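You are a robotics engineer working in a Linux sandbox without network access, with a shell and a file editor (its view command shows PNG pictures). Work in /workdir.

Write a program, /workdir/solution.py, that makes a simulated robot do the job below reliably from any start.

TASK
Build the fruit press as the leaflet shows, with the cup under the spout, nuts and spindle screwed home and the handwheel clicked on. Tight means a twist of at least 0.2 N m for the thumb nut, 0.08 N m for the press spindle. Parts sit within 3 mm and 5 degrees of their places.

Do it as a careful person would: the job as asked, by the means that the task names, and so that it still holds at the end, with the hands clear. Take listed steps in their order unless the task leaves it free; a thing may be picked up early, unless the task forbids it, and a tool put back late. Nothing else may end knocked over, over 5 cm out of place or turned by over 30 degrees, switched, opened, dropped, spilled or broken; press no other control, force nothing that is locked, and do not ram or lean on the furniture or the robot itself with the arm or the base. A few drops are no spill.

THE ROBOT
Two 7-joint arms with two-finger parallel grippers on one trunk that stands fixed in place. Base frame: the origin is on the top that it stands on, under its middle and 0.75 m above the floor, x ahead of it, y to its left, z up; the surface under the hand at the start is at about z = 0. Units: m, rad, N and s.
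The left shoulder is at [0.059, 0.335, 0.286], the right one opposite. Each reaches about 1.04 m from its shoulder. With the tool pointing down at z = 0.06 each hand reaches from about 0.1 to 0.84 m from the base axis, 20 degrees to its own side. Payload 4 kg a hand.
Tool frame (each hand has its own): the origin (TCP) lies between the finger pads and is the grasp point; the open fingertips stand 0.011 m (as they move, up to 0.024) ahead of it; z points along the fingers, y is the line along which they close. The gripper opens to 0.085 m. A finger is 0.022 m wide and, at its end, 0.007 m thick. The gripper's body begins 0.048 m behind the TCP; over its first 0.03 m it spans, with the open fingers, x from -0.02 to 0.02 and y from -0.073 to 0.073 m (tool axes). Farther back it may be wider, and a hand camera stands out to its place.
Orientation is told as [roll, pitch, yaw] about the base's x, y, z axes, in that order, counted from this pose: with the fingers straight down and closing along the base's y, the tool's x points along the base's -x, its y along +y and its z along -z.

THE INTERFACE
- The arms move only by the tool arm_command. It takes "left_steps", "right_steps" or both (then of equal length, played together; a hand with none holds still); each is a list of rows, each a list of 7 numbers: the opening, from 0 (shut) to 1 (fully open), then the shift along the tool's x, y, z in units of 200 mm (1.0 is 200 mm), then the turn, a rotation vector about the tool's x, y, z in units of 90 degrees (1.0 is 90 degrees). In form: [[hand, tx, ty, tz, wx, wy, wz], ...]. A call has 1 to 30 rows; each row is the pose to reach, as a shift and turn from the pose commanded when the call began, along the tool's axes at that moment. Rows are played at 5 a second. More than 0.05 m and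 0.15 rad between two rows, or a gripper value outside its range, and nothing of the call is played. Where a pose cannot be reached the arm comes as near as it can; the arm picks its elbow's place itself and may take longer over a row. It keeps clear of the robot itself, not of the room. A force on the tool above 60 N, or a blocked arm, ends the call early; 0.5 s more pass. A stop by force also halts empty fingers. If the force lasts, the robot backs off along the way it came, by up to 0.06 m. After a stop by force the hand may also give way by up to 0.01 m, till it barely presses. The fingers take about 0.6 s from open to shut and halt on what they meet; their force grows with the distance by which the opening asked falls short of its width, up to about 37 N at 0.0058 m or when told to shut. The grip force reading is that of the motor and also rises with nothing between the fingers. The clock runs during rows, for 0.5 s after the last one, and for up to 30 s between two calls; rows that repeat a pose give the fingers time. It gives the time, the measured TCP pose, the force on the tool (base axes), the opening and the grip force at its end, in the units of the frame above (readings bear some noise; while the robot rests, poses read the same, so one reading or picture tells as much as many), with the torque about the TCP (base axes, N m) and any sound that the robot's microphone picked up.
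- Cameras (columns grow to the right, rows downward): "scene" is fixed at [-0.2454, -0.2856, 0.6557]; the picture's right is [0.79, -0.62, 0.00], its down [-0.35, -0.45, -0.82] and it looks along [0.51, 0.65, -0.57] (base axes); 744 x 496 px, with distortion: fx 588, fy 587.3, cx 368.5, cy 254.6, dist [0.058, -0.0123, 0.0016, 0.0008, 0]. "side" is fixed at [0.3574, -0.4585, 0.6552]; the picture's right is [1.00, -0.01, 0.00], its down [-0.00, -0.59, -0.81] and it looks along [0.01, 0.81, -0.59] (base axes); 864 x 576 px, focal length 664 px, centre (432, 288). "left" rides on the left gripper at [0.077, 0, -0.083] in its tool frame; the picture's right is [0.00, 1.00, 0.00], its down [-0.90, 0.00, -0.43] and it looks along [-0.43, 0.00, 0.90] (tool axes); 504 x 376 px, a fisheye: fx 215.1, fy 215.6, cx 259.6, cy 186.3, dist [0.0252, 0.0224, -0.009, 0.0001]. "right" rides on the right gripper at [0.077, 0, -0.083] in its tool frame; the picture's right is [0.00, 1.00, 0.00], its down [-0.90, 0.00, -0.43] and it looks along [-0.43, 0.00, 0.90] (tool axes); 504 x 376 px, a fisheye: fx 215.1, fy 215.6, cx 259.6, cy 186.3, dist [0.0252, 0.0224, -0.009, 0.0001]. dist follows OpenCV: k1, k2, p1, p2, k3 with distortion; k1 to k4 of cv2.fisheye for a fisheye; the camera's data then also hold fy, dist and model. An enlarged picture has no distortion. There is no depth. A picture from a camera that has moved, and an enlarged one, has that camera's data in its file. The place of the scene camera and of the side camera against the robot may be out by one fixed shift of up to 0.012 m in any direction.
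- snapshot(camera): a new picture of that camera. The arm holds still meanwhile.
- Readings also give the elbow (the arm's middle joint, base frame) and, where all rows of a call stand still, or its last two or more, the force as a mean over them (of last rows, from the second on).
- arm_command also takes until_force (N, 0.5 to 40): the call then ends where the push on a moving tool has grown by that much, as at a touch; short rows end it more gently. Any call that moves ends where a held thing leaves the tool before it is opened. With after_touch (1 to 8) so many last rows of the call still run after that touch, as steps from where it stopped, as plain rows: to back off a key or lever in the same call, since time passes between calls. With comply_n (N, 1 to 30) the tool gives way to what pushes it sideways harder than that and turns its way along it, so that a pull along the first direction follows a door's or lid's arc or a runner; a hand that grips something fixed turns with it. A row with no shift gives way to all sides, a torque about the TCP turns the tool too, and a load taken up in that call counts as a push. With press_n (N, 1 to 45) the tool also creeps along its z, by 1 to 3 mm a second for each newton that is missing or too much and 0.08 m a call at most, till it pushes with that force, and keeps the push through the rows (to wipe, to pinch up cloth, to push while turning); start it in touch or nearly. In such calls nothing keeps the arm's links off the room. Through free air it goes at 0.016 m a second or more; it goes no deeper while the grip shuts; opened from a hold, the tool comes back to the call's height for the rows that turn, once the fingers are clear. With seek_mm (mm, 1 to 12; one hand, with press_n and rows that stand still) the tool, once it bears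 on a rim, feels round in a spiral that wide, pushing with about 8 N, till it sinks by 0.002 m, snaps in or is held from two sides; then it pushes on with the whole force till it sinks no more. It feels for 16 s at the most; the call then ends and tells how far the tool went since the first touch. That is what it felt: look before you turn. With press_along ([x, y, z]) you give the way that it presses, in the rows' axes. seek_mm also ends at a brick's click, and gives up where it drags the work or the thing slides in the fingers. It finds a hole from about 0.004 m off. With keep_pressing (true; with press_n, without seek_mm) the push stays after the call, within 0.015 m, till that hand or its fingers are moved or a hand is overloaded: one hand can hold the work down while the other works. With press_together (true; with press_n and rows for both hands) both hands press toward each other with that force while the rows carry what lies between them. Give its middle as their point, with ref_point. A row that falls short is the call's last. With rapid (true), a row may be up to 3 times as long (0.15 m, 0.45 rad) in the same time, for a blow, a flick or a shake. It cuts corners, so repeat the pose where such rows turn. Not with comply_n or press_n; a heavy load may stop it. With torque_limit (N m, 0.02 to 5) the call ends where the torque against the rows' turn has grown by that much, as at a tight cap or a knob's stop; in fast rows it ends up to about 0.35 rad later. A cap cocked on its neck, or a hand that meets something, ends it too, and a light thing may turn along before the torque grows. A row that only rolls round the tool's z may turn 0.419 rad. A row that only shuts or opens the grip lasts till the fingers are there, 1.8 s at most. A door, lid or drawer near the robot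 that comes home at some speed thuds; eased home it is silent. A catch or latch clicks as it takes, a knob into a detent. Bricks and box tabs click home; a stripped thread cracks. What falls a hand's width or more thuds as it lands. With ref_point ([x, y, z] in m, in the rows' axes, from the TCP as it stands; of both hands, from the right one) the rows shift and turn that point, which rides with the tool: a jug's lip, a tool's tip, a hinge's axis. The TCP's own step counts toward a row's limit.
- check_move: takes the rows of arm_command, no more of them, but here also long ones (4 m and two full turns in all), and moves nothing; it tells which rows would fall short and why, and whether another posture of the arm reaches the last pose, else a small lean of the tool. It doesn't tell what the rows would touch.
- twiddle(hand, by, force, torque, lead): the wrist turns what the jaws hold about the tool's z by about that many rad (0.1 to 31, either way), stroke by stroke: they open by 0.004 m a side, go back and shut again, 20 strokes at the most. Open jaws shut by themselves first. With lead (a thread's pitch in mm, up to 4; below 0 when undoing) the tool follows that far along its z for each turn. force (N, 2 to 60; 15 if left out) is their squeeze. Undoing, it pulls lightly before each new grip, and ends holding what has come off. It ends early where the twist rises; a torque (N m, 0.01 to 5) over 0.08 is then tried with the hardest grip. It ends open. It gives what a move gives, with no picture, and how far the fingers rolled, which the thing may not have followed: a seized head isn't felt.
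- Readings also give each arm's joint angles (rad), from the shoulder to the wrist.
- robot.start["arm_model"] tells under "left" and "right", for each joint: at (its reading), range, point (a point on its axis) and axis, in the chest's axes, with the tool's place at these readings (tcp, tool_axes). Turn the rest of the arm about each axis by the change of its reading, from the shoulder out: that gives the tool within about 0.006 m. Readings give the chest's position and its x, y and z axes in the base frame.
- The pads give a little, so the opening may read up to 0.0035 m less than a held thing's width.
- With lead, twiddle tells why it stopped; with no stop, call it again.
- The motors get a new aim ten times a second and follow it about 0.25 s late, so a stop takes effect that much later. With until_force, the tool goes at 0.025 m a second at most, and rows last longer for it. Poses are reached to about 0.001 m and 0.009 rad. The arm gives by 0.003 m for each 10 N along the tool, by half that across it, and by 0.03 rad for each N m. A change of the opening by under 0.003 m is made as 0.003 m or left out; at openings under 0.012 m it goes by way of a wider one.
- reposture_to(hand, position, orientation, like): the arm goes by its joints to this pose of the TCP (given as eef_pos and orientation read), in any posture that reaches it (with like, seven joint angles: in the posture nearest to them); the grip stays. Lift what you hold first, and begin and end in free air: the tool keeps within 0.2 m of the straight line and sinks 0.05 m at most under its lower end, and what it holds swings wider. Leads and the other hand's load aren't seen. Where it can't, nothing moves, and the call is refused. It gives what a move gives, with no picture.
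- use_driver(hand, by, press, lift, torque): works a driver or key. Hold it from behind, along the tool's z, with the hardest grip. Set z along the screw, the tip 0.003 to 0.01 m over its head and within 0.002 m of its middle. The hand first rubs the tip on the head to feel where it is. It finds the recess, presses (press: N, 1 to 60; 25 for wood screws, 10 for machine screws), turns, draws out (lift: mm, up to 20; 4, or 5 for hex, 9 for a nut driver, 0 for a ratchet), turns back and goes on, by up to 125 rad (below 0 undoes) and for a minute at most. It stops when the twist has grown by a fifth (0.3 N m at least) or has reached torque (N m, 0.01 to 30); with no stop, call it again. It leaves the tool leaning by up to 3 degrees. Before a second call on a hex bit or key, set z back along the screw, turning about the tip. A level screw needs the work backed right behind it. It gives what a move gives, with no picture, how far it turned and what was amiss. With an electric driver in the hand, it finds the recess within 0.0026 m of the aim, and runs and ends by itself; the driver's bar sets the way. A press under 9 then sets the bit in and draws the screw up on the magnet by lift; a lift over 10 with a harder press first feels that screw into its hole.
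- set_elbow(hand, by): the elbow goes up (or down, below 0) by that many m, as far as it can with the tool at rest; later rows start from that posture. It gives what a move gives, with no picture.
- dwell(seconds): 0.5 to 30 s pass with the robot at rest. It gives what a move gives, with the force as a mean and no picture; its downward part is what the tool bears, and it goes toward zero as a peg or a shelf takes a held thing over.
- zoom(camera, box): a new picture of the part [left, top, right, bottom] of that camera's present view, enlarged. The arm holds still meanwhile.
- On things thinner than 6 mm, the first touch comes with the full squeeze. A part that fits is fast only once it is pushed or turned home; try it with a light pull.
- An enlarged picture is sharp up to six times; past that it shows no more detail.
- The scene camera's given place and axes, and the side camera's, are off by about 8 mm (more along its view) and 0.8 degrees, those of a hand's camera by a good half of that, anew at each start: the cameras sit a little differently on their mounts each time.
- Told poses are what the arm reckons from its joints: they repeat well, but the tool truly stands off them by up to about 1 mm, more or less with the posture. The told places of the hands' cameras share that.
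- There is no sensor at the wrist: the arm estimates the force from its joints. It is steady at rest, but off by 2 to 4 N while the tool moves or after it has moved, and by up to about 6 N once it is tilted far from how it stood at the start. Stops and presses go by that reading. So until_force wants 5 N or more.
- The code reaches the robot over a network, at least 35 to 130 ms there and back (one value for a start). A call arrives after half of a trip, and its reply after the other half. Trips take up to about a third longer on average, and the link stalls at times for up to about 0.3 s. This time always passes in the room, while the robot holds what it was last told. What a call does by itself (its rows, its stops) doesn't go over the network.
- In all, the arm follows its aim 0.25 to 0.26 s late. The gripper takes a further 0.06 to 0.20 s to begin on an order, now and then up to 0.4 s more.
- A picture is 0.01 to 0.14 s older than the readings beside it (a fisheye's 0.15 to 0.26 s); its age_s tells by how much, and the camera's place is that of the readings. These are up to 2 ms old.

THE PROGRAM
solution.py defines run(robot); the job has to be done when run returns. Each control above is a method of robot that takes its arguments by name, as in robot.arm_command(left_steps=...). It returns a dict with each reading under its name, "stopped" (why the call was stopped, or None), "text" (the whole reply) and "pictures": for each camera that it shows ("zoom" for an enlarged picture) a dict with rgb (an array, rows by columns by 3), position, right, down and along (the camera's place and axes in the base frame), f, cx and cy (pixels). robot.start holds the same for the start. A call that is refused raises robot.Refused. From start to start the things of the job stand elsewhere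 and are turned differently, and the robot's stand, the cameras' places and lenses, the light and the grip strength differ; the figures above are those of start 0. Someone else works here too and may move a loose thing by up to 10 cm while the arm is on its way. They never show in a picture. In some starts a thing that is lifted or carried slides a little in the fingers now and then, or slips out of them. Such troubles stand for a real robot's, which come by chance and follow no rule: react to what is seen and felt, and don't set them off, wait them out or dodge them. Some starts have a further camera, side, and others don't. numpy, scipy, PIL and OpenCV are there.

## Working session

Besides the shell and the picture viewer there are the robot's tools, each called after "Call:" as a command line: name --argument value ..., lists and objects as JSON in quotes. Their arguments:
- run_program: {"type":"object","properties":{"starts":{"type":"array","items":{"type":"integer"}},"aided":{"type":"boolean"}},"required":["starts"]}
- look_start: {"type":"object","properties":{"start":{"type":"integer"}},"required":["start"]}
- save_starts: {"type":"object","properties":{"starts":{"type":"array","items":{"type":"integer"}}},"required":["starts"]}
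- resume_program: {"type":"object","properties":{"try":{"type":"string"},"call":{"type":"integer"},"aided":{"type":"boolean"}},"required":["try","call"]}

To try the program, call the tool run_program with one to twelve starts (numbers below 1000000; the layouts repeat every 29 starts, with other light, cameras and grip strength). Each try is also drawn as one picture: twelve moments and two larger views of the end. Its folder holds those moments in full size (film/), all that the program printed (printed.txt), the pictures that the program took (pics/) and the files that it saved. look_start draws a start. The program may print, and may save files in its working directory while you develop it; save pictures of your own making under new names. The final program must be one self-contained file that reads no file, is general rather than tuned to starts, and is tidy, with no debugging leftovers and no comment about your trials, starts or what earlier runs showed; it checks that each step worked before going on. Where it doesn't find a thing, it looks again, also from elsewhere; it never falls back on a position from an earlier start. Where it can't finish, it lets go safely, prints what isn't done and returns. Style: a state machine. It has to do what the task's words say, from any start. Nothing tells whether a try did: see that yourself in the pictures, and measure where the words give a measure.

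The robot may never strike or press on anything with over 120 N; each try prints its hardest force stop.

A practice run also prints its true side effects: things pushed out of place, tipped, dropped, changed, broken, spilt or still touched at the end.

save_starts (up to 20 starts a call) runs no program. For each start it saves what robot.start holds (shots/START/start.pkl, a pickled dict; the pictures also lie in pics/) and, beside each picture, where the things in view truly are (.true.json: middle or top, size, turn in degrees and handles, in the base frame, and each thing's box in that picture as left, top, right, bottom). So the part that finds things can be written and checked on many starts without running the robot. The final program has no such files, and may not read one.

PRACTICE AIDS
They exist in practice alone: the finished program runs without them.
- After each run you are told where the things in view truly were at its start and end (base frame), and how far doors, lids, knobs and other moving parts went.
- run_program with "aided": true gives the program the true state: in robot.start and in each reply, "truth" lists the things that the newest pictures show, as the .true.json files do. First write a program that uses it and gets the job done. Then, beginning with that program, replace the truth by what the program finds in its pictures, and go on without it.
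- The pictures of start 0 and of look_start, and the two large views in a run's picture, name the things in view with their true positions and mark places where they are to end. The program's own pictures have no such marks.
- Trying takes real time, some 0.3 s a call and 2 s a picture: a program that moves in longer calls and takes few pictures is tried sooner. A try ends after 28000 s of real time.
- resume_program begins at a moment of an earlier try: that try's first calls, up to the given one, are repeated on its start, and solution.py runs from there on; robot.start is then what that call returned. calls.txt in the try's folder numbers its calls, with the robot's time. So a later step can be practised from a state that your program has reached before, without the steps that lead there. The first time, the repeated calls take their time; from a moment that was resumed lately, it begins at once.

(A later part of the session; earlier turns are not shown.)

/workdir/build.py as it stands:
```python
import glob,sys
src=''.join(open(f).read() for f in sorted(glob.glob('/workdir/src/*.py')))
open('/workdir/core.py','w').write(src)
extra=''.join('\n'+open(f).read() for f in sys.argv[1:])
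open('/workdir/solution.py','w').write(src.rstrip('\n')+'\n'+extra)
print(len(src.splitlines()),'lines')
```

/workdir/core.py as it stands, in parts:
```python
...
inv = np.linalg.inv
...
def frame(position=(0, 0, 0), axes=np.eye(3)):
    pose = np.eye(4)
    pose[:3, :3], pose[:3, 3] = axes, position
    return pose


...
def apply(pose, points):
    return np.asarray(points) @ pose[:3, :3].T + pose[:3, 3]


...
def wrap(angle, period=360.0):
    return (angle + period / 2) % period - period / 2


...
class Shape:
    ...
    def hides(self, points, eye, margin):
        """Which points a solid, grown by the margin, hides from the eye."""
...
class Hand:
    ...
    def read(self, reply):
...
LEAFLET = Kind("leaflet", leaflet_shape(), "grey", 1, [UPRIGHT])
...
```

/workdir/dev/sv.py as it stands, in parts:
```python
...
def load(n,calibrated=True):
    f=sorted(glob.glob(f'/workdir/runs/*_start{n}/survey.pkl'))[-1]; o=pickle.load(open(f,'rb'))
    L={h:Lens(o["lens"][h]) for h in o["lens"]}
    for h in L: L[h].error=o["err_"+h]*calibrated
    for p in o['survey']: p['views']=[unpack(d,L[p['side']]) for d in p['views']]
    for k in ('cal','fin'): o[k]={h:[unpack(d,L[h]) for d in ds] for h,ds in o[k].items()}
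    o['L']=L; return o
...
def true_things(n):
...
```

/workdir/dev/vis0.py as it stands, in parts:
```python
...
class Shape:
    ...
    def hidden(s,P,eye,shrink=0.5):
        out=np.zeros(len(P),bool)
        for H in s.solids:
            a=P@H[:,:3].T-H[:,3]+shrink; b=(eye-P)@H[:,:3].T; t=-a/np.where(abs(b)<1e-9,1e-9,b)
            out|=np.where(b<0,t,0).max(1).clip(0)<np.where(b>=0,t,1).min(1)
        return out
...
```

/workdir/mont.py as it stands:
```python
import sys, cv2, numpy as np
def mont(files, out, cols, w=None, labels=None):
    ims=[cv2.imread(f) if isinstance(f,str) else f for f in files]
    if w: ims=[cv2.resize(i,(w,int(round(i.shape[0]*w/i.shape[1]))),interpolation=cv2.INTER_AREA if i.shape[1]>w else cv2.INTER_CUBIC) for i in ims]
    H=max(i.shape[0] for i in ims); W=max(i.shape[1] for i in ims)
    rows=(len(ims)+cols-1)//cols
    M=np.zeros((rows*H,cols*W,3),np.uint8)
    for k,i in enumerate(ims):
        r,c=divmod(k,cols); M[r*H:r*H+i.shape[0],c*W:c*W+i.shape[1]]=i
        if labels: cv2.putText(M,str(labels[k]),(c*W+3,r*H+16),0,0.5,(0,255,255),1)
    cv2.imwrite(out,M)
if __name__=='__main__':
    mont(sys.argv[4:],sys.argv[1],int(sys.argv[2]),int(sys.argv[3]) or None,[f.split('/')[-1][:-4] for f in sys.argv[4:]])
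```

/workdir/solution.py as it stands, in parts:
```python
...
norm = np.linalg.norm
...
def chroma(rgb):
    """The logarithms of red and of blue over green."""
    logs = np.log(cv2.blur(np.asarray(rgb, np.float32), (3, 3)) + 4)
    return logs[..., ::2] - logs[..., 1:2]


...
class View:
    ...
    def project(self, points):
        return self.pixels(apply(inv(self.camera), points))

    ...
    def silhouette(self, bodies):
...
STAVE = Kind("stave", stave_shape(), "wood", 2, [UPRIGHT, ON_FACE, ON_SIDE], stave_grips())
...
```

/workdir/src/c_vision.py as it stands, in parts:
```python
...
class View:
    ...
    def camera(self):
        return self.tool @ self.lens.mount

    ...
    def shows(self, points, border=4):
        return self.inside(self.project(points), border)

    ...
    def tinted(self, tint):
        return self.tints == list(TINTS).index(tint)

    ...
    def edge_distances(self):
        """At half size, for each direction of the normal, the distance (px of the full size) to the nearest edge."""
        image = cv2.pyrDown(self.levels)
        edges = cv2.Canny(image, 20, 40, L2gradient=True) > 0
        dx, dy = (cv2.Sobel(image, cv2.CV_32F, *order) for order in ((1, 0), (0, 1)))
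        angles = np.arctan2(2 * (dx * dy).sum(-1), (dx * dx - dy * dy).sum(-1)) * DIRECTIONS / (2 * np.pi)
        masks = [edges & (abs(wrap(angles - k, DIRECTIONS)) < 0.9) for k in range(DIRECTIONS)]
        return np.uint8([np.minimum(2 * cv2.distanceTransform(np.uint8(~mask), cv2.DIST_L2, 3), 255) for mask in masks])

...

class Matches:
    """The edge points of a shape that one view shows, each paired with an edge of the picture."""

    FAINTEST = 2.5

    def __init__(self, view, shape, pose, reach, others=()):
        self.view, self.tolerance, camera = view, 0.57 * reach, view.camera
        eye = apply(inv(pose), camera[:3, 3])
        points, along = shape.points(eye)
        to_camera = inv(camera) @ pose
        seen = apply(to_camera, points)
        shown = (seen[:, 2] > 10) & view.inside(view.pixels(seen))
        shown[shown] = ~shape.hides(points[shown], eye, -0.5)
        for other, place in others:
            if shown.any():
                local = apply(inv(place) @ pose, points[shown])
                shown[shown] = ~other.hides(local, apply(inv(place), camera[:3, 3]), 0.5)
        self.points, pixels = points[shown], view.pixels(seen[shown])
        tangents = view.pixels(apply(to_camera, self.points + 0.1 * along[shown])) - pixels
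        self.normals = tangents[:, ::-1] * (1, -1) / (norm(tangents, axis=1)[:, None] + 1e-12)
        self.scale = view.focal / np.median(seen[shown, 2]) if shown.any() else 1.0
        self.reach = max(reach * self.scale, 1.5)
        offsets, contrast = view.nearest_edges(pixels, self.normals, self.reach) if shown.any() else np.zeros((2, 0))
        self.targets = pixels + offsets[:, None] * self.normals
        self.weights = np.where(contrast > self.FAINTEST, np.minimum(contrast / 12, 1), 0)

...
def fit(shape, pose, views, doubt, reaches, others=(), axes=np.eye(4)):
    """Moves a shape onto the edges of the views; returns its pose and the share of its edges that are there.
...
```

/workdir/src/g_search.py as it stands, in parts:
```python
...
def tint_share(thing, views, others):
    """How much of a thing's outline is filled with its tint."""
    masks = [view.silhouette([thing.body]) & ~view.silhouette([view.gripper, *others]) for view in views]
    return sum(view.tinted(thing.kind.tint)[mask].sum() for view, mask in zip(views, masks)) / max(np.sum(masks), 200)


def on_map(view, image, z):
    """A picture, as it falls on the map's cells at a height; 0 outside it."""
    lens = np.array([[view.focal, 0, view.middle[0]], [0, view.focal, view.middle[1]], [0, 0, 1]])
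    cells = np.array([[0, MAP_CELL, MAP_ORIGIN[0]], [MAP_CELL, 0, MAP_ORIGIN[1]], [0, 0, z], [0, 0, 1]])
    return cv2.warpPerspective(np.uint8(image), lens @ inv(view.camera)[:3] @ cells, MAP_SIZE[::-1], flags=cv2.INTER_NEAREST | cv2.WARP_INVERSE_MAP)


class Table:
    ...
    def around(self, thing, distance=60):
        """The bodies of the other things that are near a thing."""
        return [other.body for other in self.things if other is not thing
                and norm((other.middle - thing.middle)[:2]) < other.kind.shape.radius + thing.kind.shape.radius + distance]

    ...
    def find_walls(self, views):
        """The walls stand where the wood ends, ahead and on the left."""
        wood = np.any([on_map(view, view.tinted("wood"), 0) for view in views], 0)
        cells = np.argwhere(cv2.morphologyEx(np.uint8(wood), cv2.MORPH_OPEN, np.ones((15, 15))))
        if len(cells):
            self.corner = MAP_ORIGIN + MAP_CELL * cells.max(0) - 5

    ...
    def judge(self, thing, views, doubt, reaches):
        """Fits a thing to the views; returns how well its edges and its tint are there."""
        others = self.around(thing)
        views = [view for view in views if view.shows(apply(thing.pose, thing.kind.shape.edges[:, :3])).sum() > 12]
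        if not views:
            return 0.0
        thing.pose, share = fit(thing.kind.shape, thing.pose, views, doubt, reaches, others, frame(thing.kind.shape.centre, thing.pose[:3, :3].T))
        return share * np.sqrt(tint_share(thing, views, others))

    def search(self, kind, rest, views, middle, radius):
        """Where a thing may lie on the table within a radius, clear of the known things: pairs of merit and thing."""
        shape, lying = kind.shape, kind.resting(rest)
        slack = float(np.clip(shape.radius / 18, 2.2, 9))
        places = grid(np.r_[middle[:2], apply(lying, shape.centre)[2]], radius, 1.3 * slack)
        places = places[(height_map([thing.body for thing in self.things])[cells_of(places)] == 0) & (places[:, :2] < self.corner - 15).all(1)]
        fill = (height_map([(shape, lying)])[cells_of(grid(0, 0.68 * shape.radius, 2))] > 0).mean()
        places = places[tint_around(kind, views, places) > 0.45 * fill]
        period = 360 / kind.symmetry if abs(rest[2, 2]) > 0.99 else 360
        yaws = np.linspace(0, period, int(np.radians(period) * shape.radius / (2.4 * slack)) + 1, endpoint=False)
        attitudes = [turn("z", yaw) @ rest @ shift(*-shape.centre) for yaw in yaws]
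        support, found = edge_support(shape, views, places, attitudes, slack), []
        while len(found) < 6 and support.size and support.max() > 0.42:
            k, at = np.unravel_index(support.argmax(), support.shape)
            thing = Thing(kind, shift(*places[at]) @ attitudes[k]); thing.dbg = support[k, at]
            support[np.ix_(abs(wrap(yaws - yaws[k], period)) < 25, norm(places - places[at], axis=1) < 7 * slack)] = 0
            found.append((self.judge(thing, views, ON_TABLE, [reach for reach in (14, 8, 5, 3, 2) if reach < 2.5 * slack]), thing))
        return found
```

View /workdir/tmp/m.png

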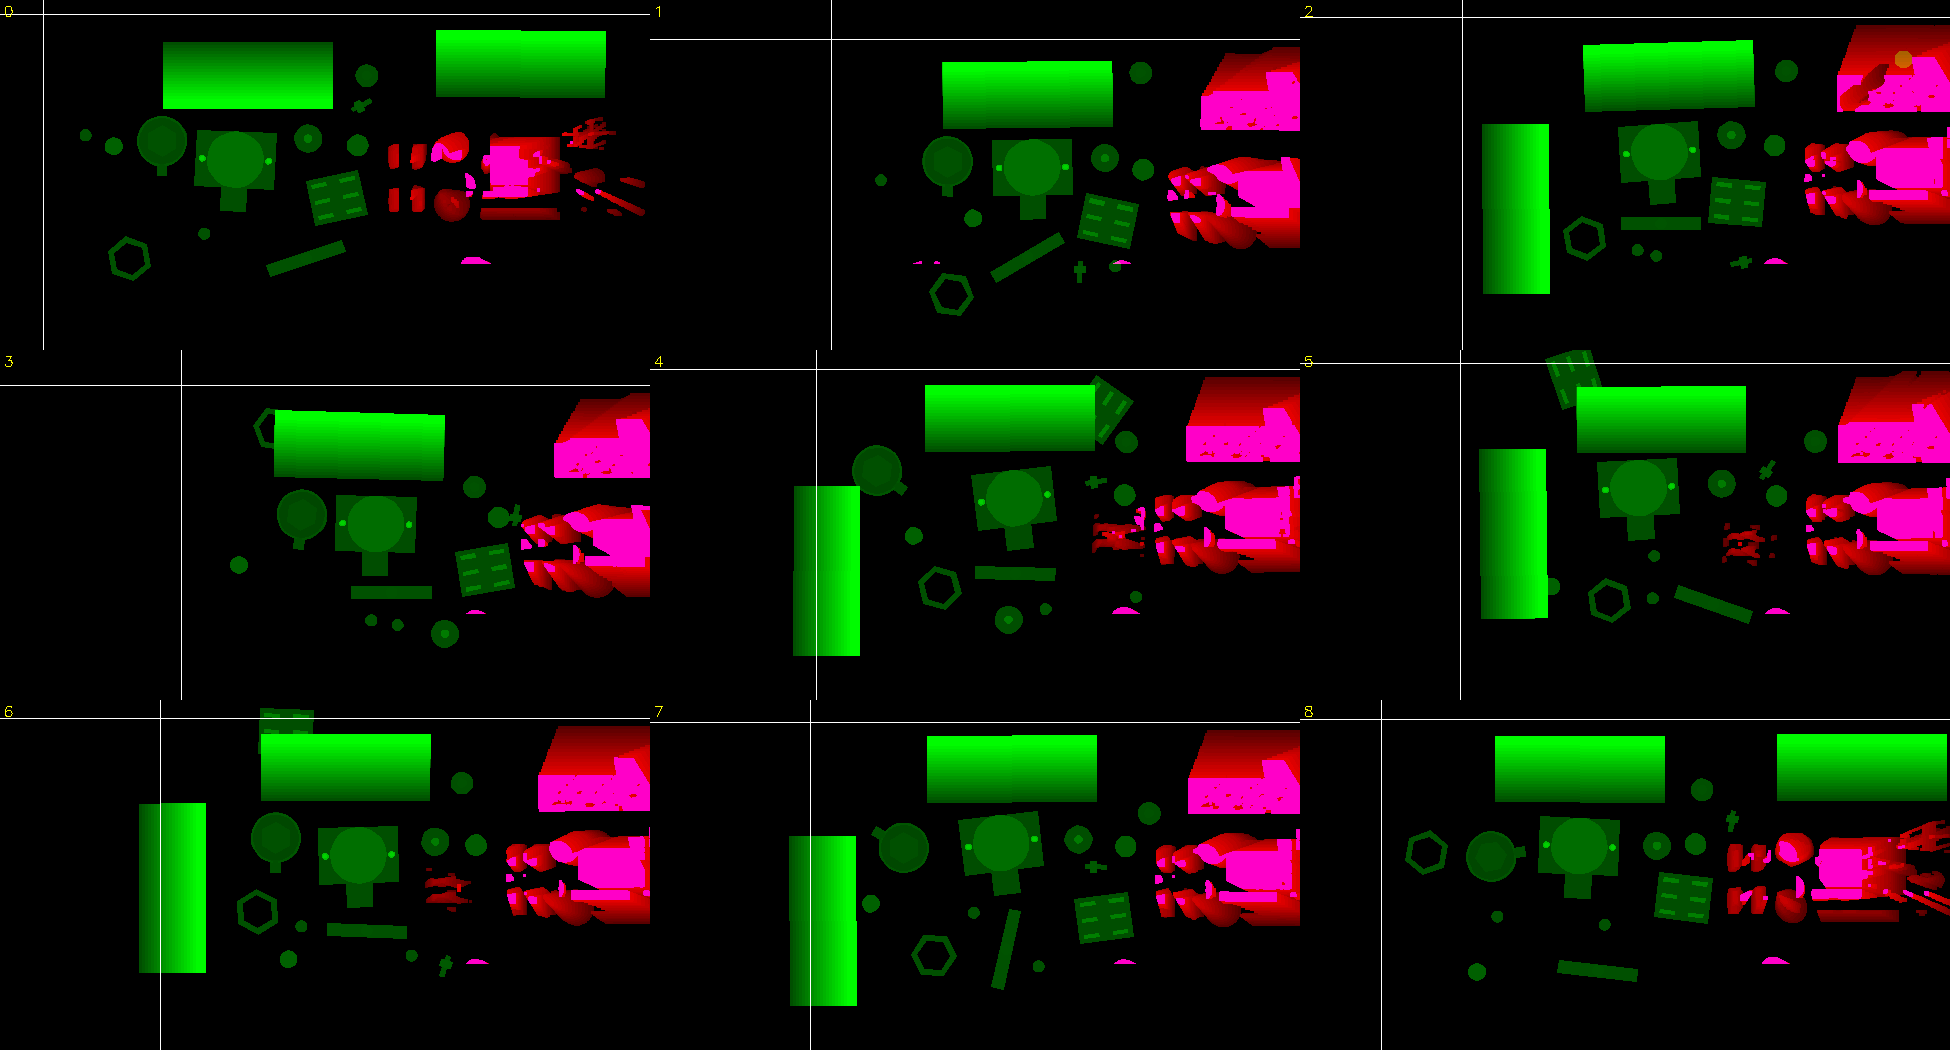

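```bash
cd /workdir; python3 - <<'E'
p='/workdir/src/g_search.py'; s=open(p).read()
s=s.replace('''        wood = np.any([on_map(view, view.tinted("wood"), 0) for view in views], 0)
''','''        wood = sum(np.array([0, -1, 1])[on_map(view, 1 + view.tinted("wood"), 0)] for view in views) > 0
''')
s=s.replace('''        """Fits a thing to the views; returns how well its edges and its tint are there."""
        others = self.around(thing)
        views = [view for view in views if view.shows(apply(thing.pose, thing.kind.shape.edges[:, :3])).sum() > 12]
        if not views:
            return 0.0
        thing.pose, share = fit(thing.kind.shape, thing.pose, views, doubt, reaches, others, frame(thing.kind.shape.centre, thing.pose[:3, :3].T))
        return share * np.sqrt(tint_share(thing, views, others))
''','''        """Fits a thing to the views; returns how well, and how much of it, they show by its edges and its tint."""
        shape, others = thing.kind.shape, self.around(thing)
        points = apply(thing.pose, shape.edges[::3, :3])
        shown = [view.shows(points) & ~hidden(points, view.eye, [view.gripper, *others]) for view in views]
        views = [view for view, its in zip(views, shown) if its.sum() > 4]
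        if not views:
            return 0.0
        thing.pose, share = fit(shape, thing.pose, views, doubt, reaches, others, frame(shape.centre, thing.pose[:3, :3].T))
        return share * np.sqrt(tint_share(thing, views, others)) * min(np.any(shown, 0).mean() / 0.7, 1)
''')
s=s.replace('''        period = 360 / kind.symmetry if abs(rest[2, 2]) > 0.99 else 360
        yaws = np.linspace(0, period, int(np.radians(period) * shape.radius / (2.4 * slack)) + 1, endpoint=False)
''','''        period = 360 / kind.symmetry if abs(rest[2, 2]) > 0.99 else 360
        yaws = np.linspace(0, period, int(np.radians(period) * shape.radius / (2.4 * slack)) + 1, endpoint=False)
        if kind is LEAFLET:
            yaws = yaws[abs(wrap(yaws)) < 25]
''')
open(p,'w').write(s)
p='/workdir/src/c_vision.py'; s=open(p).read()
s=s.replace('''        for other, place in others:
            if shown.any():
                local = apply(inv(place) @ pose, points[shown])
                shown[shown] = ~other.hides(local, apply(inv(place), camera[:3, 3]), 0.5)
''','''        shown[shown] = ~hidden(apply(pose, points[shown]), view.eye, others)
''')
s=s.replace('''class Matches:''','''def hidden(points, eye, bodies):
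    """Which points lie behind or in one of the bodies."""
    found = np.zeros(len(points), bool)
    for shape, pose in bodies:
        back = inv(pose)
        found[~found] = shape.hides(apply(back, points[~found]), apply(back, eye), 0.5)
    return found


class Matches:''')
s=s.replace("np.minimum(2 * cv2.distanceTransform(np.uint8(~mask), cv2.DIST_L2, 3), 255)","2 * cv2.distanceTransform(np.uint8(~mask), cv2.DIST_L2, 3).clip(0, 127)")
open(p,'w').write(s)
E
python3 build.py; cd dev; export OMP_NUM_THREADS=1 OPENCV_FOR_THREADS_NUM=1; (python3 d1.py 0 1 2 3 4 10 11 12 13 14 > ../tmp/a.txt 2>&1 &  python3 d1.py 5 6 7 8 9 15 16 17 18 19 > ../tmp/b.txt 2>&1; wait); cat ../tmp/a.txt ../tmp/b.txt | sed 's/ [0-9]s / /g; s/([0-9.]*)//g; s/0\./\./g'
```

```text
1069 lines
0 [747.5 815. ] stan .87e2/0 >.69 | leaf .78 .54 >.34 | pan .96e2/0 >.94 | rack .87 >.46 | yoke .84e10/-0 >.62 | hoop .80e2/0 >.48 | plun .95e3/0 >.44 | hold .98 >.97 | cup .86e2/0 >.63 | hand .91e6/0 >.90 | nut .93e1/0 .83e3/0 >.43 | spin .63e12/1!!! >.57 | clutter total 17
1 [682.5 465. ] stan .94e1/0 >.70 | leaf .85 .36 >.00 | pan .97e1/-1 >.92 | rack .73 >.62 | yoke .87e3/0 >.44 | hoop .55e3/-0 >.38 | plun .98e7/0 >.37 | hold .97 >.49 | cup .84e3/0 >.46 | hand .91e9/0 >.00 | nut .92e8/0 .85e2/0 >.00 | spin .72e3/1 >.55 | clutter total 18
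2 [742.5 51. ] stan .92e3/0 >.76 | leaf .84 .28 >.09 | pan .95e2/-0 >.90 | rack .69 >.66 | yoke .86e1/-0 >.56 | hoop .97e4/-1 >.38 | plun .91e4/0 >.40 | hold 1.00 >.51 | cup .91e4/0 >.59 | hand .93e3/0 >.00 | nut .90e4/0 .89e2/0 >.00 | spin .76e5/1 >.50 | clutter total 28
3 [697.5 467.5] stan .87e7/1 >.61 | leaf .87 .41 >.15 | pan .99e9/1 >.92 | rack .87 >.65 | yoke .84e8/1 >.33 | hoop .68e5/-1 >.41 | plun .97e7/0 >.49 | hold .99 >.49 | cup 1.00e3/0 >.49 | hand .91e10/0 >.00 | nut .93e3/0 .92e4/0 >.00 | spin .77e8/2 >.52 | clutter total 23
4 [737.5 507.5] stan .91e5/0 >.77 | leaf .76 .38 >.34 | pan .96e6/-0 >.87 | rack .79 >.59 | yoke .86e4/-0 >.58 | hoop .88e4/0 >.37 | plun .95e3/0 >.43 | hold .99 >.59 | cup .92e5/0 >.68 | hand .90e4/0 >.00 | nut .88e4/0 .86e4/0 >.00 | spin .69e2/2 >.61 | clutter total 22
10 [74. 515.] stan .86e4/1 >.73 | leaf .86 .31 >.28 | pan .96e2/0 >.90 | rack .86 >.57 | yoke .88e6/0 >.57 | hoop .89e2/0 >.35 | plun .92e3/0 >.42 | hold 1.00 >.56 | cup .95e3/0 >.66 | hand .93e4/0 >.00 | nut .88e3/0 .88e3/0 >.00 | spin .83e6/1 >.62 | clutter total 25
11 [727.5 91. ] stan .73e5/0 >.59 | leaf .79 .75 >.27 | pan .94e4/1 >.88 | rack .84 >.46 | yoke .85e6/0 >.65 | hoop .88e4/0 >.44 | plun .91e4/0 >.37 | hold .98 >.41 | cup .81e6/0 >.60 | hand .89e5/0 >.00 | nut .90e4/0 .87e3/0 >.52 | spin .73e5/2 >.54 | clutter total 41
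12 [745.  512.5] stan .85e1/-0 >.61 | leaf .97 .35 >.16 | pan .95e6/-0 >.89 | rack .83 >.72 | yoke .84e3/-0 >.56 | hoop .99e3/0 >.40 | plun .92e6/0 >.43 | hold 1.00 >.32 | cup .70e2/0 >.58 | hand .90e7/0 >.00 | nut .87e5/0 .87e2/0 >.00 | spin .82e5/0 >.55 | clutter total 26
13 [685. 52.] stan .90e4/0 >.67 | leaf .82 .27 >.23 | pan .95e5/-0 >.86 | rack .88 >.76 | yoke .76e5/-0 >.39 | hoop .91e6/-0 >.39 | plun .92e6/0 >.51 | hold .97 >.46 | cup .86e6/0 >.50 | hand .86e5/0 >.00 | nut .90e7/0 .87e5/0 >.00 | spin .78e7/3 >.57 | clutter total 25
14 [73.  557.5] stan .91e8/0 >.72 | leaf .83 .36 >.31 | pan .95e8/0 >.91 | rack .72 >.52 | yoke .92e2/1 >.53 | hoop .98e9/0 >.46 | plun .96e5/0 >.55 | hold .97 >.63 | cup .87e9/0 >.60 | hand .90e9/0 >.00 | nut .91e3/0 .90e9/0 >.45 | spin .78e1/1 >.65 | clutter total 27
5 [747.5 522.5] stan .87e7/-0 >.65 | leaf .90 .30 >.22 | pan .95e7/-0 >.88 | rack .80 >.59 | yoke .86e4/0 >.60 | hoop .86e4/0 >.39 | plun .93e7/0 >.44 | hold .99 >.58 | cup .93e4/0 >.61 | hand .90e3/0 >.00 | nut .93e5/0 .92e4/0 >.00 | spin .89e4/0 >.63 | clutter total 11
6 [742.5 522.5] stan .86e1/0 >.67 | leaf .83 .51 >.25 | pan .95e1/-0 >.89 | rack .61 >.60 | yoke .88e3/-0 >.50 | hoop .98e8/0 >.37 | plun .93e4/0 >.47 | hold .99 >.92 | cup .85e9/0 >.60 | hand .92e4/0 >.86 | nut .89e8/0 .88e4/0 >.87 | spin .82e4/1 >.72 | clutter total 16
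7 [73.  522.5] stan .89e9/0 >.72 | leaf .73 .50 >.36 | pan .96e9/0 >.91 | rack .86 >.58 | yoke .85e2/-0 >.38 | hoop .86e9/-0 >.42 | plun .91e3/0 >.47 | hold .99 >.41 | cup .73e10/0 >.63 | hand .89e6/0 >.00 | nut .90e9/0 .89e9/0 >.00 | spin .80e2/0 >.54 | clutter total 25
8 [735.  717.5] stan .78e6/-1 >.71 | leaf .76 .63 >.31 | pan .97e6/0 >.92 | rack .86 >.47 | yoke .80e6/-1 >.64 | hoop .86e5/0 >.51 | plun .98e7/0 >.49 | hold .99 >.45 | cup .71e8/0 >.59 | hand .94e3/0 >.00 | nut .89e5/0 .88e6/0 >.51 | spin .78e3/0 >.57 | clutter total 34
9 [69.  467.5] stan .76e7/-0 >.61 | leaf .81 .36 >.29 | pan .94e4/1 >.88 | rack .66 >.60 | yoke .74e9/-0 >.61 | hoop .79e8/1 >.62 | plun .95e6/0 >.95 | hold .97 >.53 | cup .91e3/0 >.59 | hand .85e6/0 >.00 | nut .90e9/0 .89e6/0 >.87 | spin .83e7/0 >.71 | clutter total 26
15 [732.5 612.5] stan .86e3/0 >.70 | leaf .69 .69 >.39 | pan .97e2/-1 >.91 | rack .77 >.59 | yoke .83e1/0 >.55 | hoop .99e2/0 >.52 | plun .90e5/0 >.90 | hold .97 >.90 | cup .96e2/0 >.56 | hand .78e16/0!!! >.00 | nut .94e8/0 .86e1/0 >.00 | spin .72e8/1 >.69 | clutter total 28
16 [745. 51.] stan .89e6/0 >.69 | leaf .73 .44 >.38 | pan .88e7/-0 >.82 | rack .85 >.54 | yoke .77e7/0 >.58 | hoop .98e5/0 >.41 | plun .90e8/0 >.46 | hold .98 >.49 | cup .81e4/0 >.63 | hand .88e10/0 >.00 | nut .86e10/0 .86e7/0 >.00 | spin .80e7/3 >.59 | clutter total 27
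17 [735. 505.] stan .76e7/-1 >.67 | leaf .77 .41 >.39 | pan .96e7/-1 >.91 | rack .75 >.61 | yoke .82e6/-1 >.61 | hoop .99e9/-0 >.38 | plun .94e3/0 >.43 | hold .99 >.46 | cup .80e10/0 >.70 | hand .89e2/0 >.00 | nut .90e8/0 .89e8/0 >.00 | spin .80e7/1 >.62 | clutter total 27
18 [70.  962.5] stan .92e3/-0 >.72 | leaf .98 .74 >.40 | pan .98e4/-0 >.93 | rack .87 >.55 | yoke .84e4/0 >.58 | hoop .98e4/0 >.49 | plun .91e4/0 >.55 | hold .98 >.49 | cup .81e3/0 >.61 | hand .93e4/0 >.00 | nut .89e4/0 .89e5/0 >.55 | spin .70e4/4 >.66 | clutter total 41
19 [687.5 767.5] stan .91e4/0 >.73 | leaf .97 .90 >.39 | pan .97e5/-0 >.91 | rack .86 >.59 | yoke .88e5/0 >.80 | hoop .84e6/0 >.46 | plun .93e8/0 >.42 | hold 1.00 >.56 | cup .79e5/0 >.58 | hand .89e11/0 >.00 | nut .90e4/0 .86e5/0 >.50 | spin .89e9/1 >.64 | clutter total 34
```

```bash
cd /workdir; for f in $(grep -l "plan hoop" runs/*/printed.txt); do echo $f; grep -A16 "plan hoop" $f | cut -c1-210; done | head -60; grep -h -A1 " lower " runs/01[6-9]*/printed.txt runs/02[0-2]*/printed.txt | cut -c1-170 | head -50
```

```text
runs/013_start5/printed.txt
plan hoop right cost 9.0 pitch 0 w 12 room 29.0 6.0 3.6s
  travel right 100 1 plan 0.1s dq 0.02
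  measure hoop _far d [-1.03 -0.86 -1.42 -0.01 -0.01 -0.31] -> [157.12 148.99  -1.42  -0.01  -0.01   8.69] sc 0.98
  measure hoop _near d [ 0.21  0.01  0.03 -0.    0.01  0.  ] -> [157.33 149.03  -1.39  -0.01  -0.     8.69] sc 0.92
   down stop  F [ 0.3 -0.1  4.2] gap 24.8 aim-err [ 0.1   0.18  0.03  0.03 -0.06  0.21] z 33.7 {} | 
   shut stop  F [0.1 0.3 3.5] gap 11.9 aim-err [ 0.02  0.12 -0.07  0.03 -0.06  0.21] z 33.8 {} | 
   lift stop  F [ 0.4  0.1 -1.7] gap 11.9 aim-err [ 0.1   0.18  0.53  0.14 -0.06  0.21] z 73.2 {} | 
  measure hoop _held d [-0.31  0.09 -0.23 -0.12  0.24 -0.04] -> [157.07 149.02  37.7   -0.07   0.14   8.65] sc 0.99
   in hand [ 0.15 -0.45 -0.42 -0.13  0.24  0.25]
  travel right 160 1 plan 0.2s dq 0.02
  measure pan _ref d [ 0.45  0.15  0.   -0.   -0.02 -0.15] -> [ 436.78   73.37   59.42    0.04    0.05 -177.18] sc 0.86
  measure pan _ref2 d [ 0.31  0.03 -0.78 -0.01 -0.02 -0.11] -> [ 436.47   73.32   58.64    0.03    0.03 -177.29] sc 0.86
  measure hoop _hov d [-0.7   1.17 -1.42  1.06  0.24 -0.64] -> [435.34  74.3  141.45   1.18   0.29   2.28] sc 0.21
   aligned [-0.67  0.14 -0.12  0.21 -0.14  0.09]
SAVED s4a t 559.4
   lower stop stopped in row 11 (right hand): the force on the tool changed by as mu F [1.4 0.1 2.1] gap 0.0 aim-err [ 0. -0.  0.  0. -0.  0.] z 156.5 {} | 
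   at [ 0.47  0.9  -1.29  0.37 -0.3   0.09]
runs/016_start34/printed.txt
plan hoop right cost 13.5 pitch 0 w 12 room 29.0 3.0 3.4s
  travel left 0 1 plan 0.3s dq 0.02
  travel right 0 1 plan 0.1s dq 0.04
  measure hoop _far d [-0.05  0.28 -0.49 -0.   -0.01 -0.27] -> [157.91 150.27  -0.49  -0.    -0.01   8.73] sc 1.00
  measure hoop _near d [-0.11  0.1   0.07 -0.   -0.    0.03] -> [157.78 150.36  -0.42  -0.01  -0.01   8.76] sc 0.99
   down stop  F [ 0.8 -1.3  1.2] gap 22.5 aim-err [-0.21 -0.1  -0.18  0.04  0.35  0.06] z 29.4 {} | 
   shut stop  F [ 1.6 -1.4  0.5] gap 12.0 aim-err [-0.61  0.09 -0.48 -0.08  0.06  0.06] z 29.7 {} | 
   lift stop  F [ 1.  -0.8 -1. ] gap 12.0 aim-err [-0.01 -0.19 -0.58 -0.08  0.06  0.06] z 69.8 {} | 
  measure hoop _held d [-0.53  0.37  0.13 -0.32 -0.04 -0.08] -> [157.8  150.34  39.81  -0.32  -0.05   8.68] sc 1.00
   in hand [-0.25  0.43 -0.2  -0.08 -0.24  0.28]
  travel right 50 1 plan 0.2s dq 0.02
  measure pan _ref d [-0.24  0.07  0.49 -0.   -0.   -0.  ] -> [ 438.07   74.16   59.96    0.01    0.03 -176.21] sc 0.92
  measure pan _ref2 d [-0.1   0.11 -0.05 -0.   -0.    0.02] -> [ 438.19   74.05   59.91    0.01    0.03 -176.19] sc 0.89
  measure hoop _hov d [ 0.07  0.07  0.3   0.01  0.08 -0.06] -> [438.18  74.   140.21  -0.07   0.18 123.62] sc 0.95
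   aligned [-0.06  0.01  0.31 -0.05  0.16 -0.19]
   lower stop  F [ 1.  -0.9  3.1] gap 11.5 aim-err [ 0.23 -0.27 -1.88 -0.18  0.2   0.22] z 150.6 {} | 
   at [ 0.18  0.04 -1.   -0.2   0.07 -0.19]
   lower stop  F [-0.6 -1.1  5. ] gap 41.6 aim-err [ 0.7  -0.07 -2.91  0.01 -0.3  -0.14] z 50.2 {} | 
   at [-0.72 -0.52 -0.38 -0.04 -0.08  0.02]
--
   lower stop  F [-0.7  1.6  1.2] gap 2.7 aim-err [-0.    0.37 -0.96 -0.06  0.08  0.08] z 95.0 {} | 
   at [-0.12  0.55 -2.06  0.02  0.03  0.04]
--
   lower stop  F [-1.3  1.3  3.8] gap 35.9 aim-err [-0.17  0.09 -1.68  0.08 -0.23 -0.22] z 138.0 {} | 
   at [-0.08  1.01 -1.35  0.3  -0.16  0.19]
--
   lower stop  F [-0.7  2.   5.3] gap 35.9 aim-err [-0.35 -0.11 -1.25  0.04 -0.22  0.06] z 138.4 {} | 
   at [ 0.31  0.57 -1.64  0.47  0.01  0.12]
--
   lower stop stopped in row 10 (left hand): the force on the tool changed by as muc F [-1.4 -1.   2.7] gap 8.0 aim-err [ 0. -0.  0.  0.  0. -0.] z 140.0 {} | 
   at [-0.95  0.36  1.45 -0.06  0.24  0.11]
--
   lower stop stopped in row 10 (left hand): the force on the tool changed by as muc F [0.  2.3 2.6] gap 8.0 aim-err [ 0.  0. -0.  0. -0.  0.] z 140.2 {} | 
   at [ 0.37 -0.68  0.71 -0.09  0.04 -0.33]
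--
   lower stop  F [-2.4  2.2  7.9] gap 8.0 aim-err [ 0.21 -0.79 -3.34 -0.14  0.28  0.2 ] z 139.7 {} | 
   at [-0.45 -0.6   0.41  0.13  0.03  0.12]
--
   lower stop stopped in row 11 (left hand): the force on the tool changed by as muc F [-1.5  1.4  0.7] gap 8.0 aim-err [ 0.  0.  0. -0.  0. -0.] z 139.8 {} | 
   at [ 0.15 -0.39  0.8  -0.05 -0.03 -0.29]
--
   lower stop  F [ 1.  -0.9  3.1] gap 11.5 aim-err [ 0.23 -0.27 -1.88 -0.18  0.2   0.22] z 150.6 {} | 
   at [ 0.18  0.04 -1.   -0.2   0.07 -0.19]
--
   lower stop  F [0.1 1.9 5.6] gap 18.1 aim-err [-0.24  0.52 -1.4  -0.03 -0.06 -0.06] z 159.6 {} | 
   at [ 0.52  0.49 -0.83  0.05 -0.1  -0.03]
--
   lower stop  F [-0.4  2.1 -1.2] gap 30.0 aim-err [0.16 0.15 0.22 0.09 0.1  0.06] z 192.2 {} | 
   at [-0.12 -0.11 -2.58 -0.38  0.03 -0.05]
--
   lower stop stopped in row 10 (left hand): the force on the tool changed by as muc F [-1.7  1.2  2.5] gap 26.9 aim-err [ 0.  0. -0.  0. -0. -0.] z 214.7 {} | 
   at [-0.81  0.58  8.26  0.1   0.05 -0.11]
--
   lower stop stopped in row 9 (left hand): the force on the tool changed by as much F [-1.1  1.8  2. ] gap 27.5 aim-err [ 0. -0.  0. -0. -0.  0.] z 216.4 {} | 
   at [ 0.63 -0.19  8.8  -0.15 -0.15 -0.12]
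--
   lower stop stopped in row 11 (right hand): the force on the tool changed by as mu F [1.7 0.8 1.2] gap 27.5 aim-err [ 0.  0.  0. -0.  0. -0.] z 215.2 {} | 
   at [-1.15 -0.5   7.99  0.05  0.28 -0.02]
--
   lower stop stopped in row 11 (left hand): the force on the tool changed by as muc F [-1.6  2.   3.1] gap 27.9 aim-err [-0.  0.  0. -0.  0.  0.] z 214.6 {} | 
   at [-0.67  0.17 12.23 -0.66 -0.58  0.09]
--
   lower stop stopped in row 10 (right hand): the force on the tool changed by as mu F [0.4 0.2 2.3] gap 56.1 aim-err [-0.  0.  0.  0. -0. -0.] z 226.3 {} | 
   at [-0.36  0.06  3.82 -0.12  0.26  0.25]
```

```bash
cd /workdir; grep -h "^TW" runs/020_start34/printed.txt | cut -c1-330 | sed -n '1,2p;12,15p'; grep -h "^TW" runs/022_start34/printed.txt | cut -c1-330 | tail -3; grep -A40 "plan handwheel" runs/022_start34/printed.txt | cut -c1-220 | tail -32
```

```text
TW 0 None | fingers rolled: 1.571 strokes: 2 dz -0.7 dt 7 40.300000000000004 [ 1.5 -0.5  1.4] [433.9  155.6  214.5    0.23  -2.01 138.03] [ 1.    0.81  0.24  0.94 -0.21  1.41 -1.52]
TW 1 None | fingers rolled: 3.142 strokes: 2 dz -1.0 dt 9 40.7 [ 0.5 -1.2  1.2] [432.9  156.5  215.3    0.     0.   138.43] [ 0.91  0.81 -0.01  0.94  0.01  1.4  -1.64]
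TW 11 None | fingers rolled: 3.142 strokes: 2 dz -0.5 dt 9 40.300000000000004 [-0.2 -0.8  0.4] [432.7  156.6  208.9   -0.17   0.   138.03] [ 0.89  0.81 -0.05  0.95  0.04  1.38 -1.67]
TW 12 the twist at the wrist rose to the torque asked for | fingers rolled: 1.658 strokes: 3 stopped: the twist at the wrist rose to the torque asked for dz -0.1 dt 16 40.300000000000004 [1.1 0.6 0.5] [ 432.8   156.3   208.5    -0.11    0.   -100.9 ] [ 0.65  0.9  -0.71  0.93  0.54  1.46  0.18]
TW 6 None | fingers rolled: 3.142 strokes: 2 dz -1.0 dt 9 41.6 [-2.   0.7  1.3] [437.5   73.3  213.8   -0.     0.11  59.87] [ 0.69  0.43  0.14  1.62 -0.07  1.1   1.56]
TW 7 None | fingers rolled: 3.142 strokes: 2 dz -1.8 dt 9 41.6 [-0.2  1.9  0.3] [437.3   73.3  211.7   -0.11  -0.23  59.99] [ 0.66  0.43  0.09  1.62 -0.04  1.09  1.54]
TW 8 the twist at the wrist rose to the torque asked for | fingers rolled: 1.257 strokes: 3 stopped: the twist at the wrist rose to the torque asked for dz -0.4 dt 15 41.6 [-1.3  0.2  1.1] [436.9   72.7  211.1    0.11  -0.17 141.81] [ 1.29  0.64  1.15  1.64 -0.61  1.27  0.64]
   down stop  F [ 1.   0.9 -0.1] gap 72.5 aim-err [-0.05 -0.61 -0.2  -0.05  0.05  0.02] z 22.9 {} | 
   shut stop  F [1.1 0.8 0.1] gap 56.1 aim-err [-0.05 -0.61 -0.2  -0.05  0.05  0.02] z 22.9 {} | 
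   lift stop  F [0.1 0.8 0.5] gap 56.1 aim-err [ 0.16 -0.4  -0.3  -0.05  0.05  0.02] z 63.0 {} | 
  measure handwheel _held d [-0.16 -0.63  0.13  0.09  0.44  0.  ] -> [ 560.09 -362.62   40.24    0.09    0.45   45.  ] sc 0.65
   in hand [-0.12  0.1   0.3   0.2   0.5  -0.03]
  travel right 100 1 plan 0.2s dq 0.05
  measure spindle _ref d [-1.26 -0.27  0.04  0.   -0.    0.  ] -> [437.44  72.53 158.88   0.28  -0.34 150.  ] sc 0.78
  measure spindle _ref2 d [ 0.  0.  0. -0.  0.  0.] -> [437.44  72.53 158.88   0.28  -0.34 150.  ] sc 0.00
  measure handwheel _hov d [-0.16 -0.09  0.16 -0.04  0.16  0.  ] -> [437.63  71.9  222.     0.39   0.15  -0.32] sc 0.68
   aligned [ 0.98 -0.04 -0.18 -0.12  0.15  0.25]
   lower stop stopped in row 10 (right hand): the force on the tool changed by as mu F [0.4 0.2 2.3] gap 56.1 aim-err [-0.  0.  0.  0. -0. -0.] z 226.3 {} | 
   at [-0.36  0.06  3.82 -0.12  0.26  0.25]
SAVED s_low t 1428.7
stopped in row 10 (right hand): the force on the tool changed by as much as was asked; the commanded pose now lies on the row's line, as far along as the tool got
   press 10 stop  F [-0.9 -1.2  9.4] gap 56.1 aim-err [0. 0. 0. 0. 0. 0.] z 226.1 {} | 
 1.0]] ['left_mean force', 'right_mean force', "right joints allow a turn about the tool's z of"]
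  measure handwheel _p d [ 0.03  0.07 -0.09  0.11  0.22  0.  ] -> [437.16  72.94 203.41   0.16   0.37   0.31] sc 0.69
  measure yoke y d [ 0.47  0.93  0.3  -0.01 -0.    0.09] -> [437.76  72.51 164.87  -0.01  -0.   -86.79] sc 0.91
   press 20 stop  F [-3.3 -4.  20. ] gap 56.1 aim-err [ 0.  0.  0.  0. -0. -0.] z 225.9 {} | 
0.0001, 1.0]] ['left_mean force', 'right_mean force', "right joints allow a turn about the tool's z of"]
  measure handwheel _p d [ 0.01  0.05 -0.05  0.05  0.31 -0.  ] -> [437.2   73.06 203.25   0.22   0.29   0.2 ] sc 0.68
  measure yoke y d [-0.06  0.13  0.04 -0.01 -0.    0.02] -> [437.88  72.58 164.91  -0.01  -0.   -86.77] sc 0.91
   press 30 stop  F [-5.1 -5.8 27.2] gap 55.6 aim-err [ 0.  0. -0. -0.  0.  0.] z 221.8 {} | 
0.0001, 1.0]]
heard: snap ['left_mean force', 'right_mean force', "right joints allow a turn about the tool's z of", 'heard']
  measure handwheel _p d [ 0.28  0.08  1.87 -0.12  0.28  0.  ] -> [437.86  72.59 201.07   0.05   0.03   0.37] sc 0.66
  measure yoke y d [ 0.2  -0.03 -0.08 -0.01 -0.   -0.02] -> [437.86  72.38 164.83  -0.02  -0.   -86.79] sc 0.87
   press 38 stop  F [-2.  -6.7 32.4] gap 54.4 aim-err [ 0. -0.  0.  0.  0.  0.] z 202.7 {} | 
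0.0001, 1.0]] ['left_mean force', 'right_mean force', "right joints allow a turn about the tool's z of"]
  measure handwheel _p d [ 0.16 -0.26  0.37  0.34  0.31 -0.  ] -> [440.51  72.6  180.47   0.62  -0.11   0.49] sc 0.28
  measure yoke y d [-0.32 -0.1   0.19 -0.01 -0.    0.04] -> [437.74  72.7  165.01  -0.03  -0.   -86.75] sc 0.89
SAVED end t 1438.8
```

```bash
cd /workdir/dev; cat > s8.py <<'E'
from sv import *
ims=[]
for n in (0,4,9,13):
    o=load(n); T=true_things(n); st=[t for t in T if t.kind is STAVE]; c=np.mean([t.middle for t in st],0)
    vs=sorted([v for p in o['survey'] for v in p['views'] if v.shows(c,90)],key=lambda v:-norm((v.eye-c)[:2]))
    for v in (vs[0],vs[-1]):
        u=np.int32(v.project(c)); ch=chroma(v.rgb)-v.lens.wood; x0,y0=(u-130).clip(0,244); sl=np.s_[y0:y0+260,x0:x0+260]
        a=cv2.applyColorMap(np.uint8(np.clip((ch[...,0]+.1)/.4*255,0,255)),cv2.COLORMAP_JET)
        ims+=[v.rgb[sl][...,::-1].copy(),a[sl].copy()]
        m=v.silhouette([t.body for t in st]); m=ndimage.binary_erosion(m,iterations=3); tb=v.tinted('wood')&~ndimage.binary_dilation(v.silhouette([t.body for t in T]),iterations=8)
        print(n,np.percentile(ch[m],[10,50,90],axis=0).T.ravel(),np.percentile(ch[tb],[1,50,99],axis=0).T.ravel())
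mont(ims,'/workdir/tmp/m.png',8,240)
E
python3 s8.py; cd ..; for r in 016 017 018 019 020 021; do sed -n '/^def run/,$p' runs/${r}_start34/solution.py | grep -E "hover\(" | cut -c1-230; done
```

```text
0 [ 0.02  0.12  0.21 -0.11  0.07  0.21] [-0.07 -0.03  0.04 -0.04  0.1   0.17]
0 [0.01 0.09 0.14 0.01 0.11 0.23] [-0.05 -0.01  0.05 -0.06  0.03  0.14]
4 [-0.03  0.06  0.18 -0.12  0.1   0.23] [-0.08 -0.02  0.04 -0.06  0.04  0.17]
4 [-0.06  0.06  0.14 -0.07  0.12  0.26] [-0.06 -0.    0.05 -0.08  0.01  0.16]
9 [ 0.05  0.17  0.22 -0.15 -0.01  0.17] [-0.05 -0.01  0.06 -0.05  0.06  0.14]
9 [ 0.03  0.13  0.17 -0.05  0.05  0.21] [-0.05  0.    0.05 -0.04  0.03  0.16]
13 [ 0.02  0.13  0.2  -0.17  0.01  0.16] [-0.04  0.01  0.06 -0.07  0.01  0.13]
13 [-0.    0.13  0.15 -0.07  0.01  0.22] [-0.03  0.02  0.06 -0.07 -0.01  0.06]
            hold,goal=s.hover(H,t,hold,goal,ref,h0,rad=(apply(goal,(0,0,rad[0])),rad[1])); s.lower(H,t,hold,goal,extra); s.release(H,t,g); print('RESULT',n,diff(goal,t.pose)); s.save('s_'+n)
        hold,goal=s.hover(H,t,hold,goal,Y,28,rad=(apply(goal,(0,0,0)),70))
        hold,goal=s.hover(H,t,hold,goal,Y,28,rad=(apply(goal,(0,0,0)),70))
        hold,goal=s.hover(H,t,hold,goal,Y,28,rad=(apply(goal,(0,0,0)),70))
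        hold,goal=s.hover(H,t,hold,goal,Y,36,rad=(apply(goal,(0,0,30)),60))
        hold,goal=s.hover(H,t,hold,goal,sp,22,rad=(apply(goal,(0,0,0)),60),rd=(3,3,1,.1,.1,.01))
```

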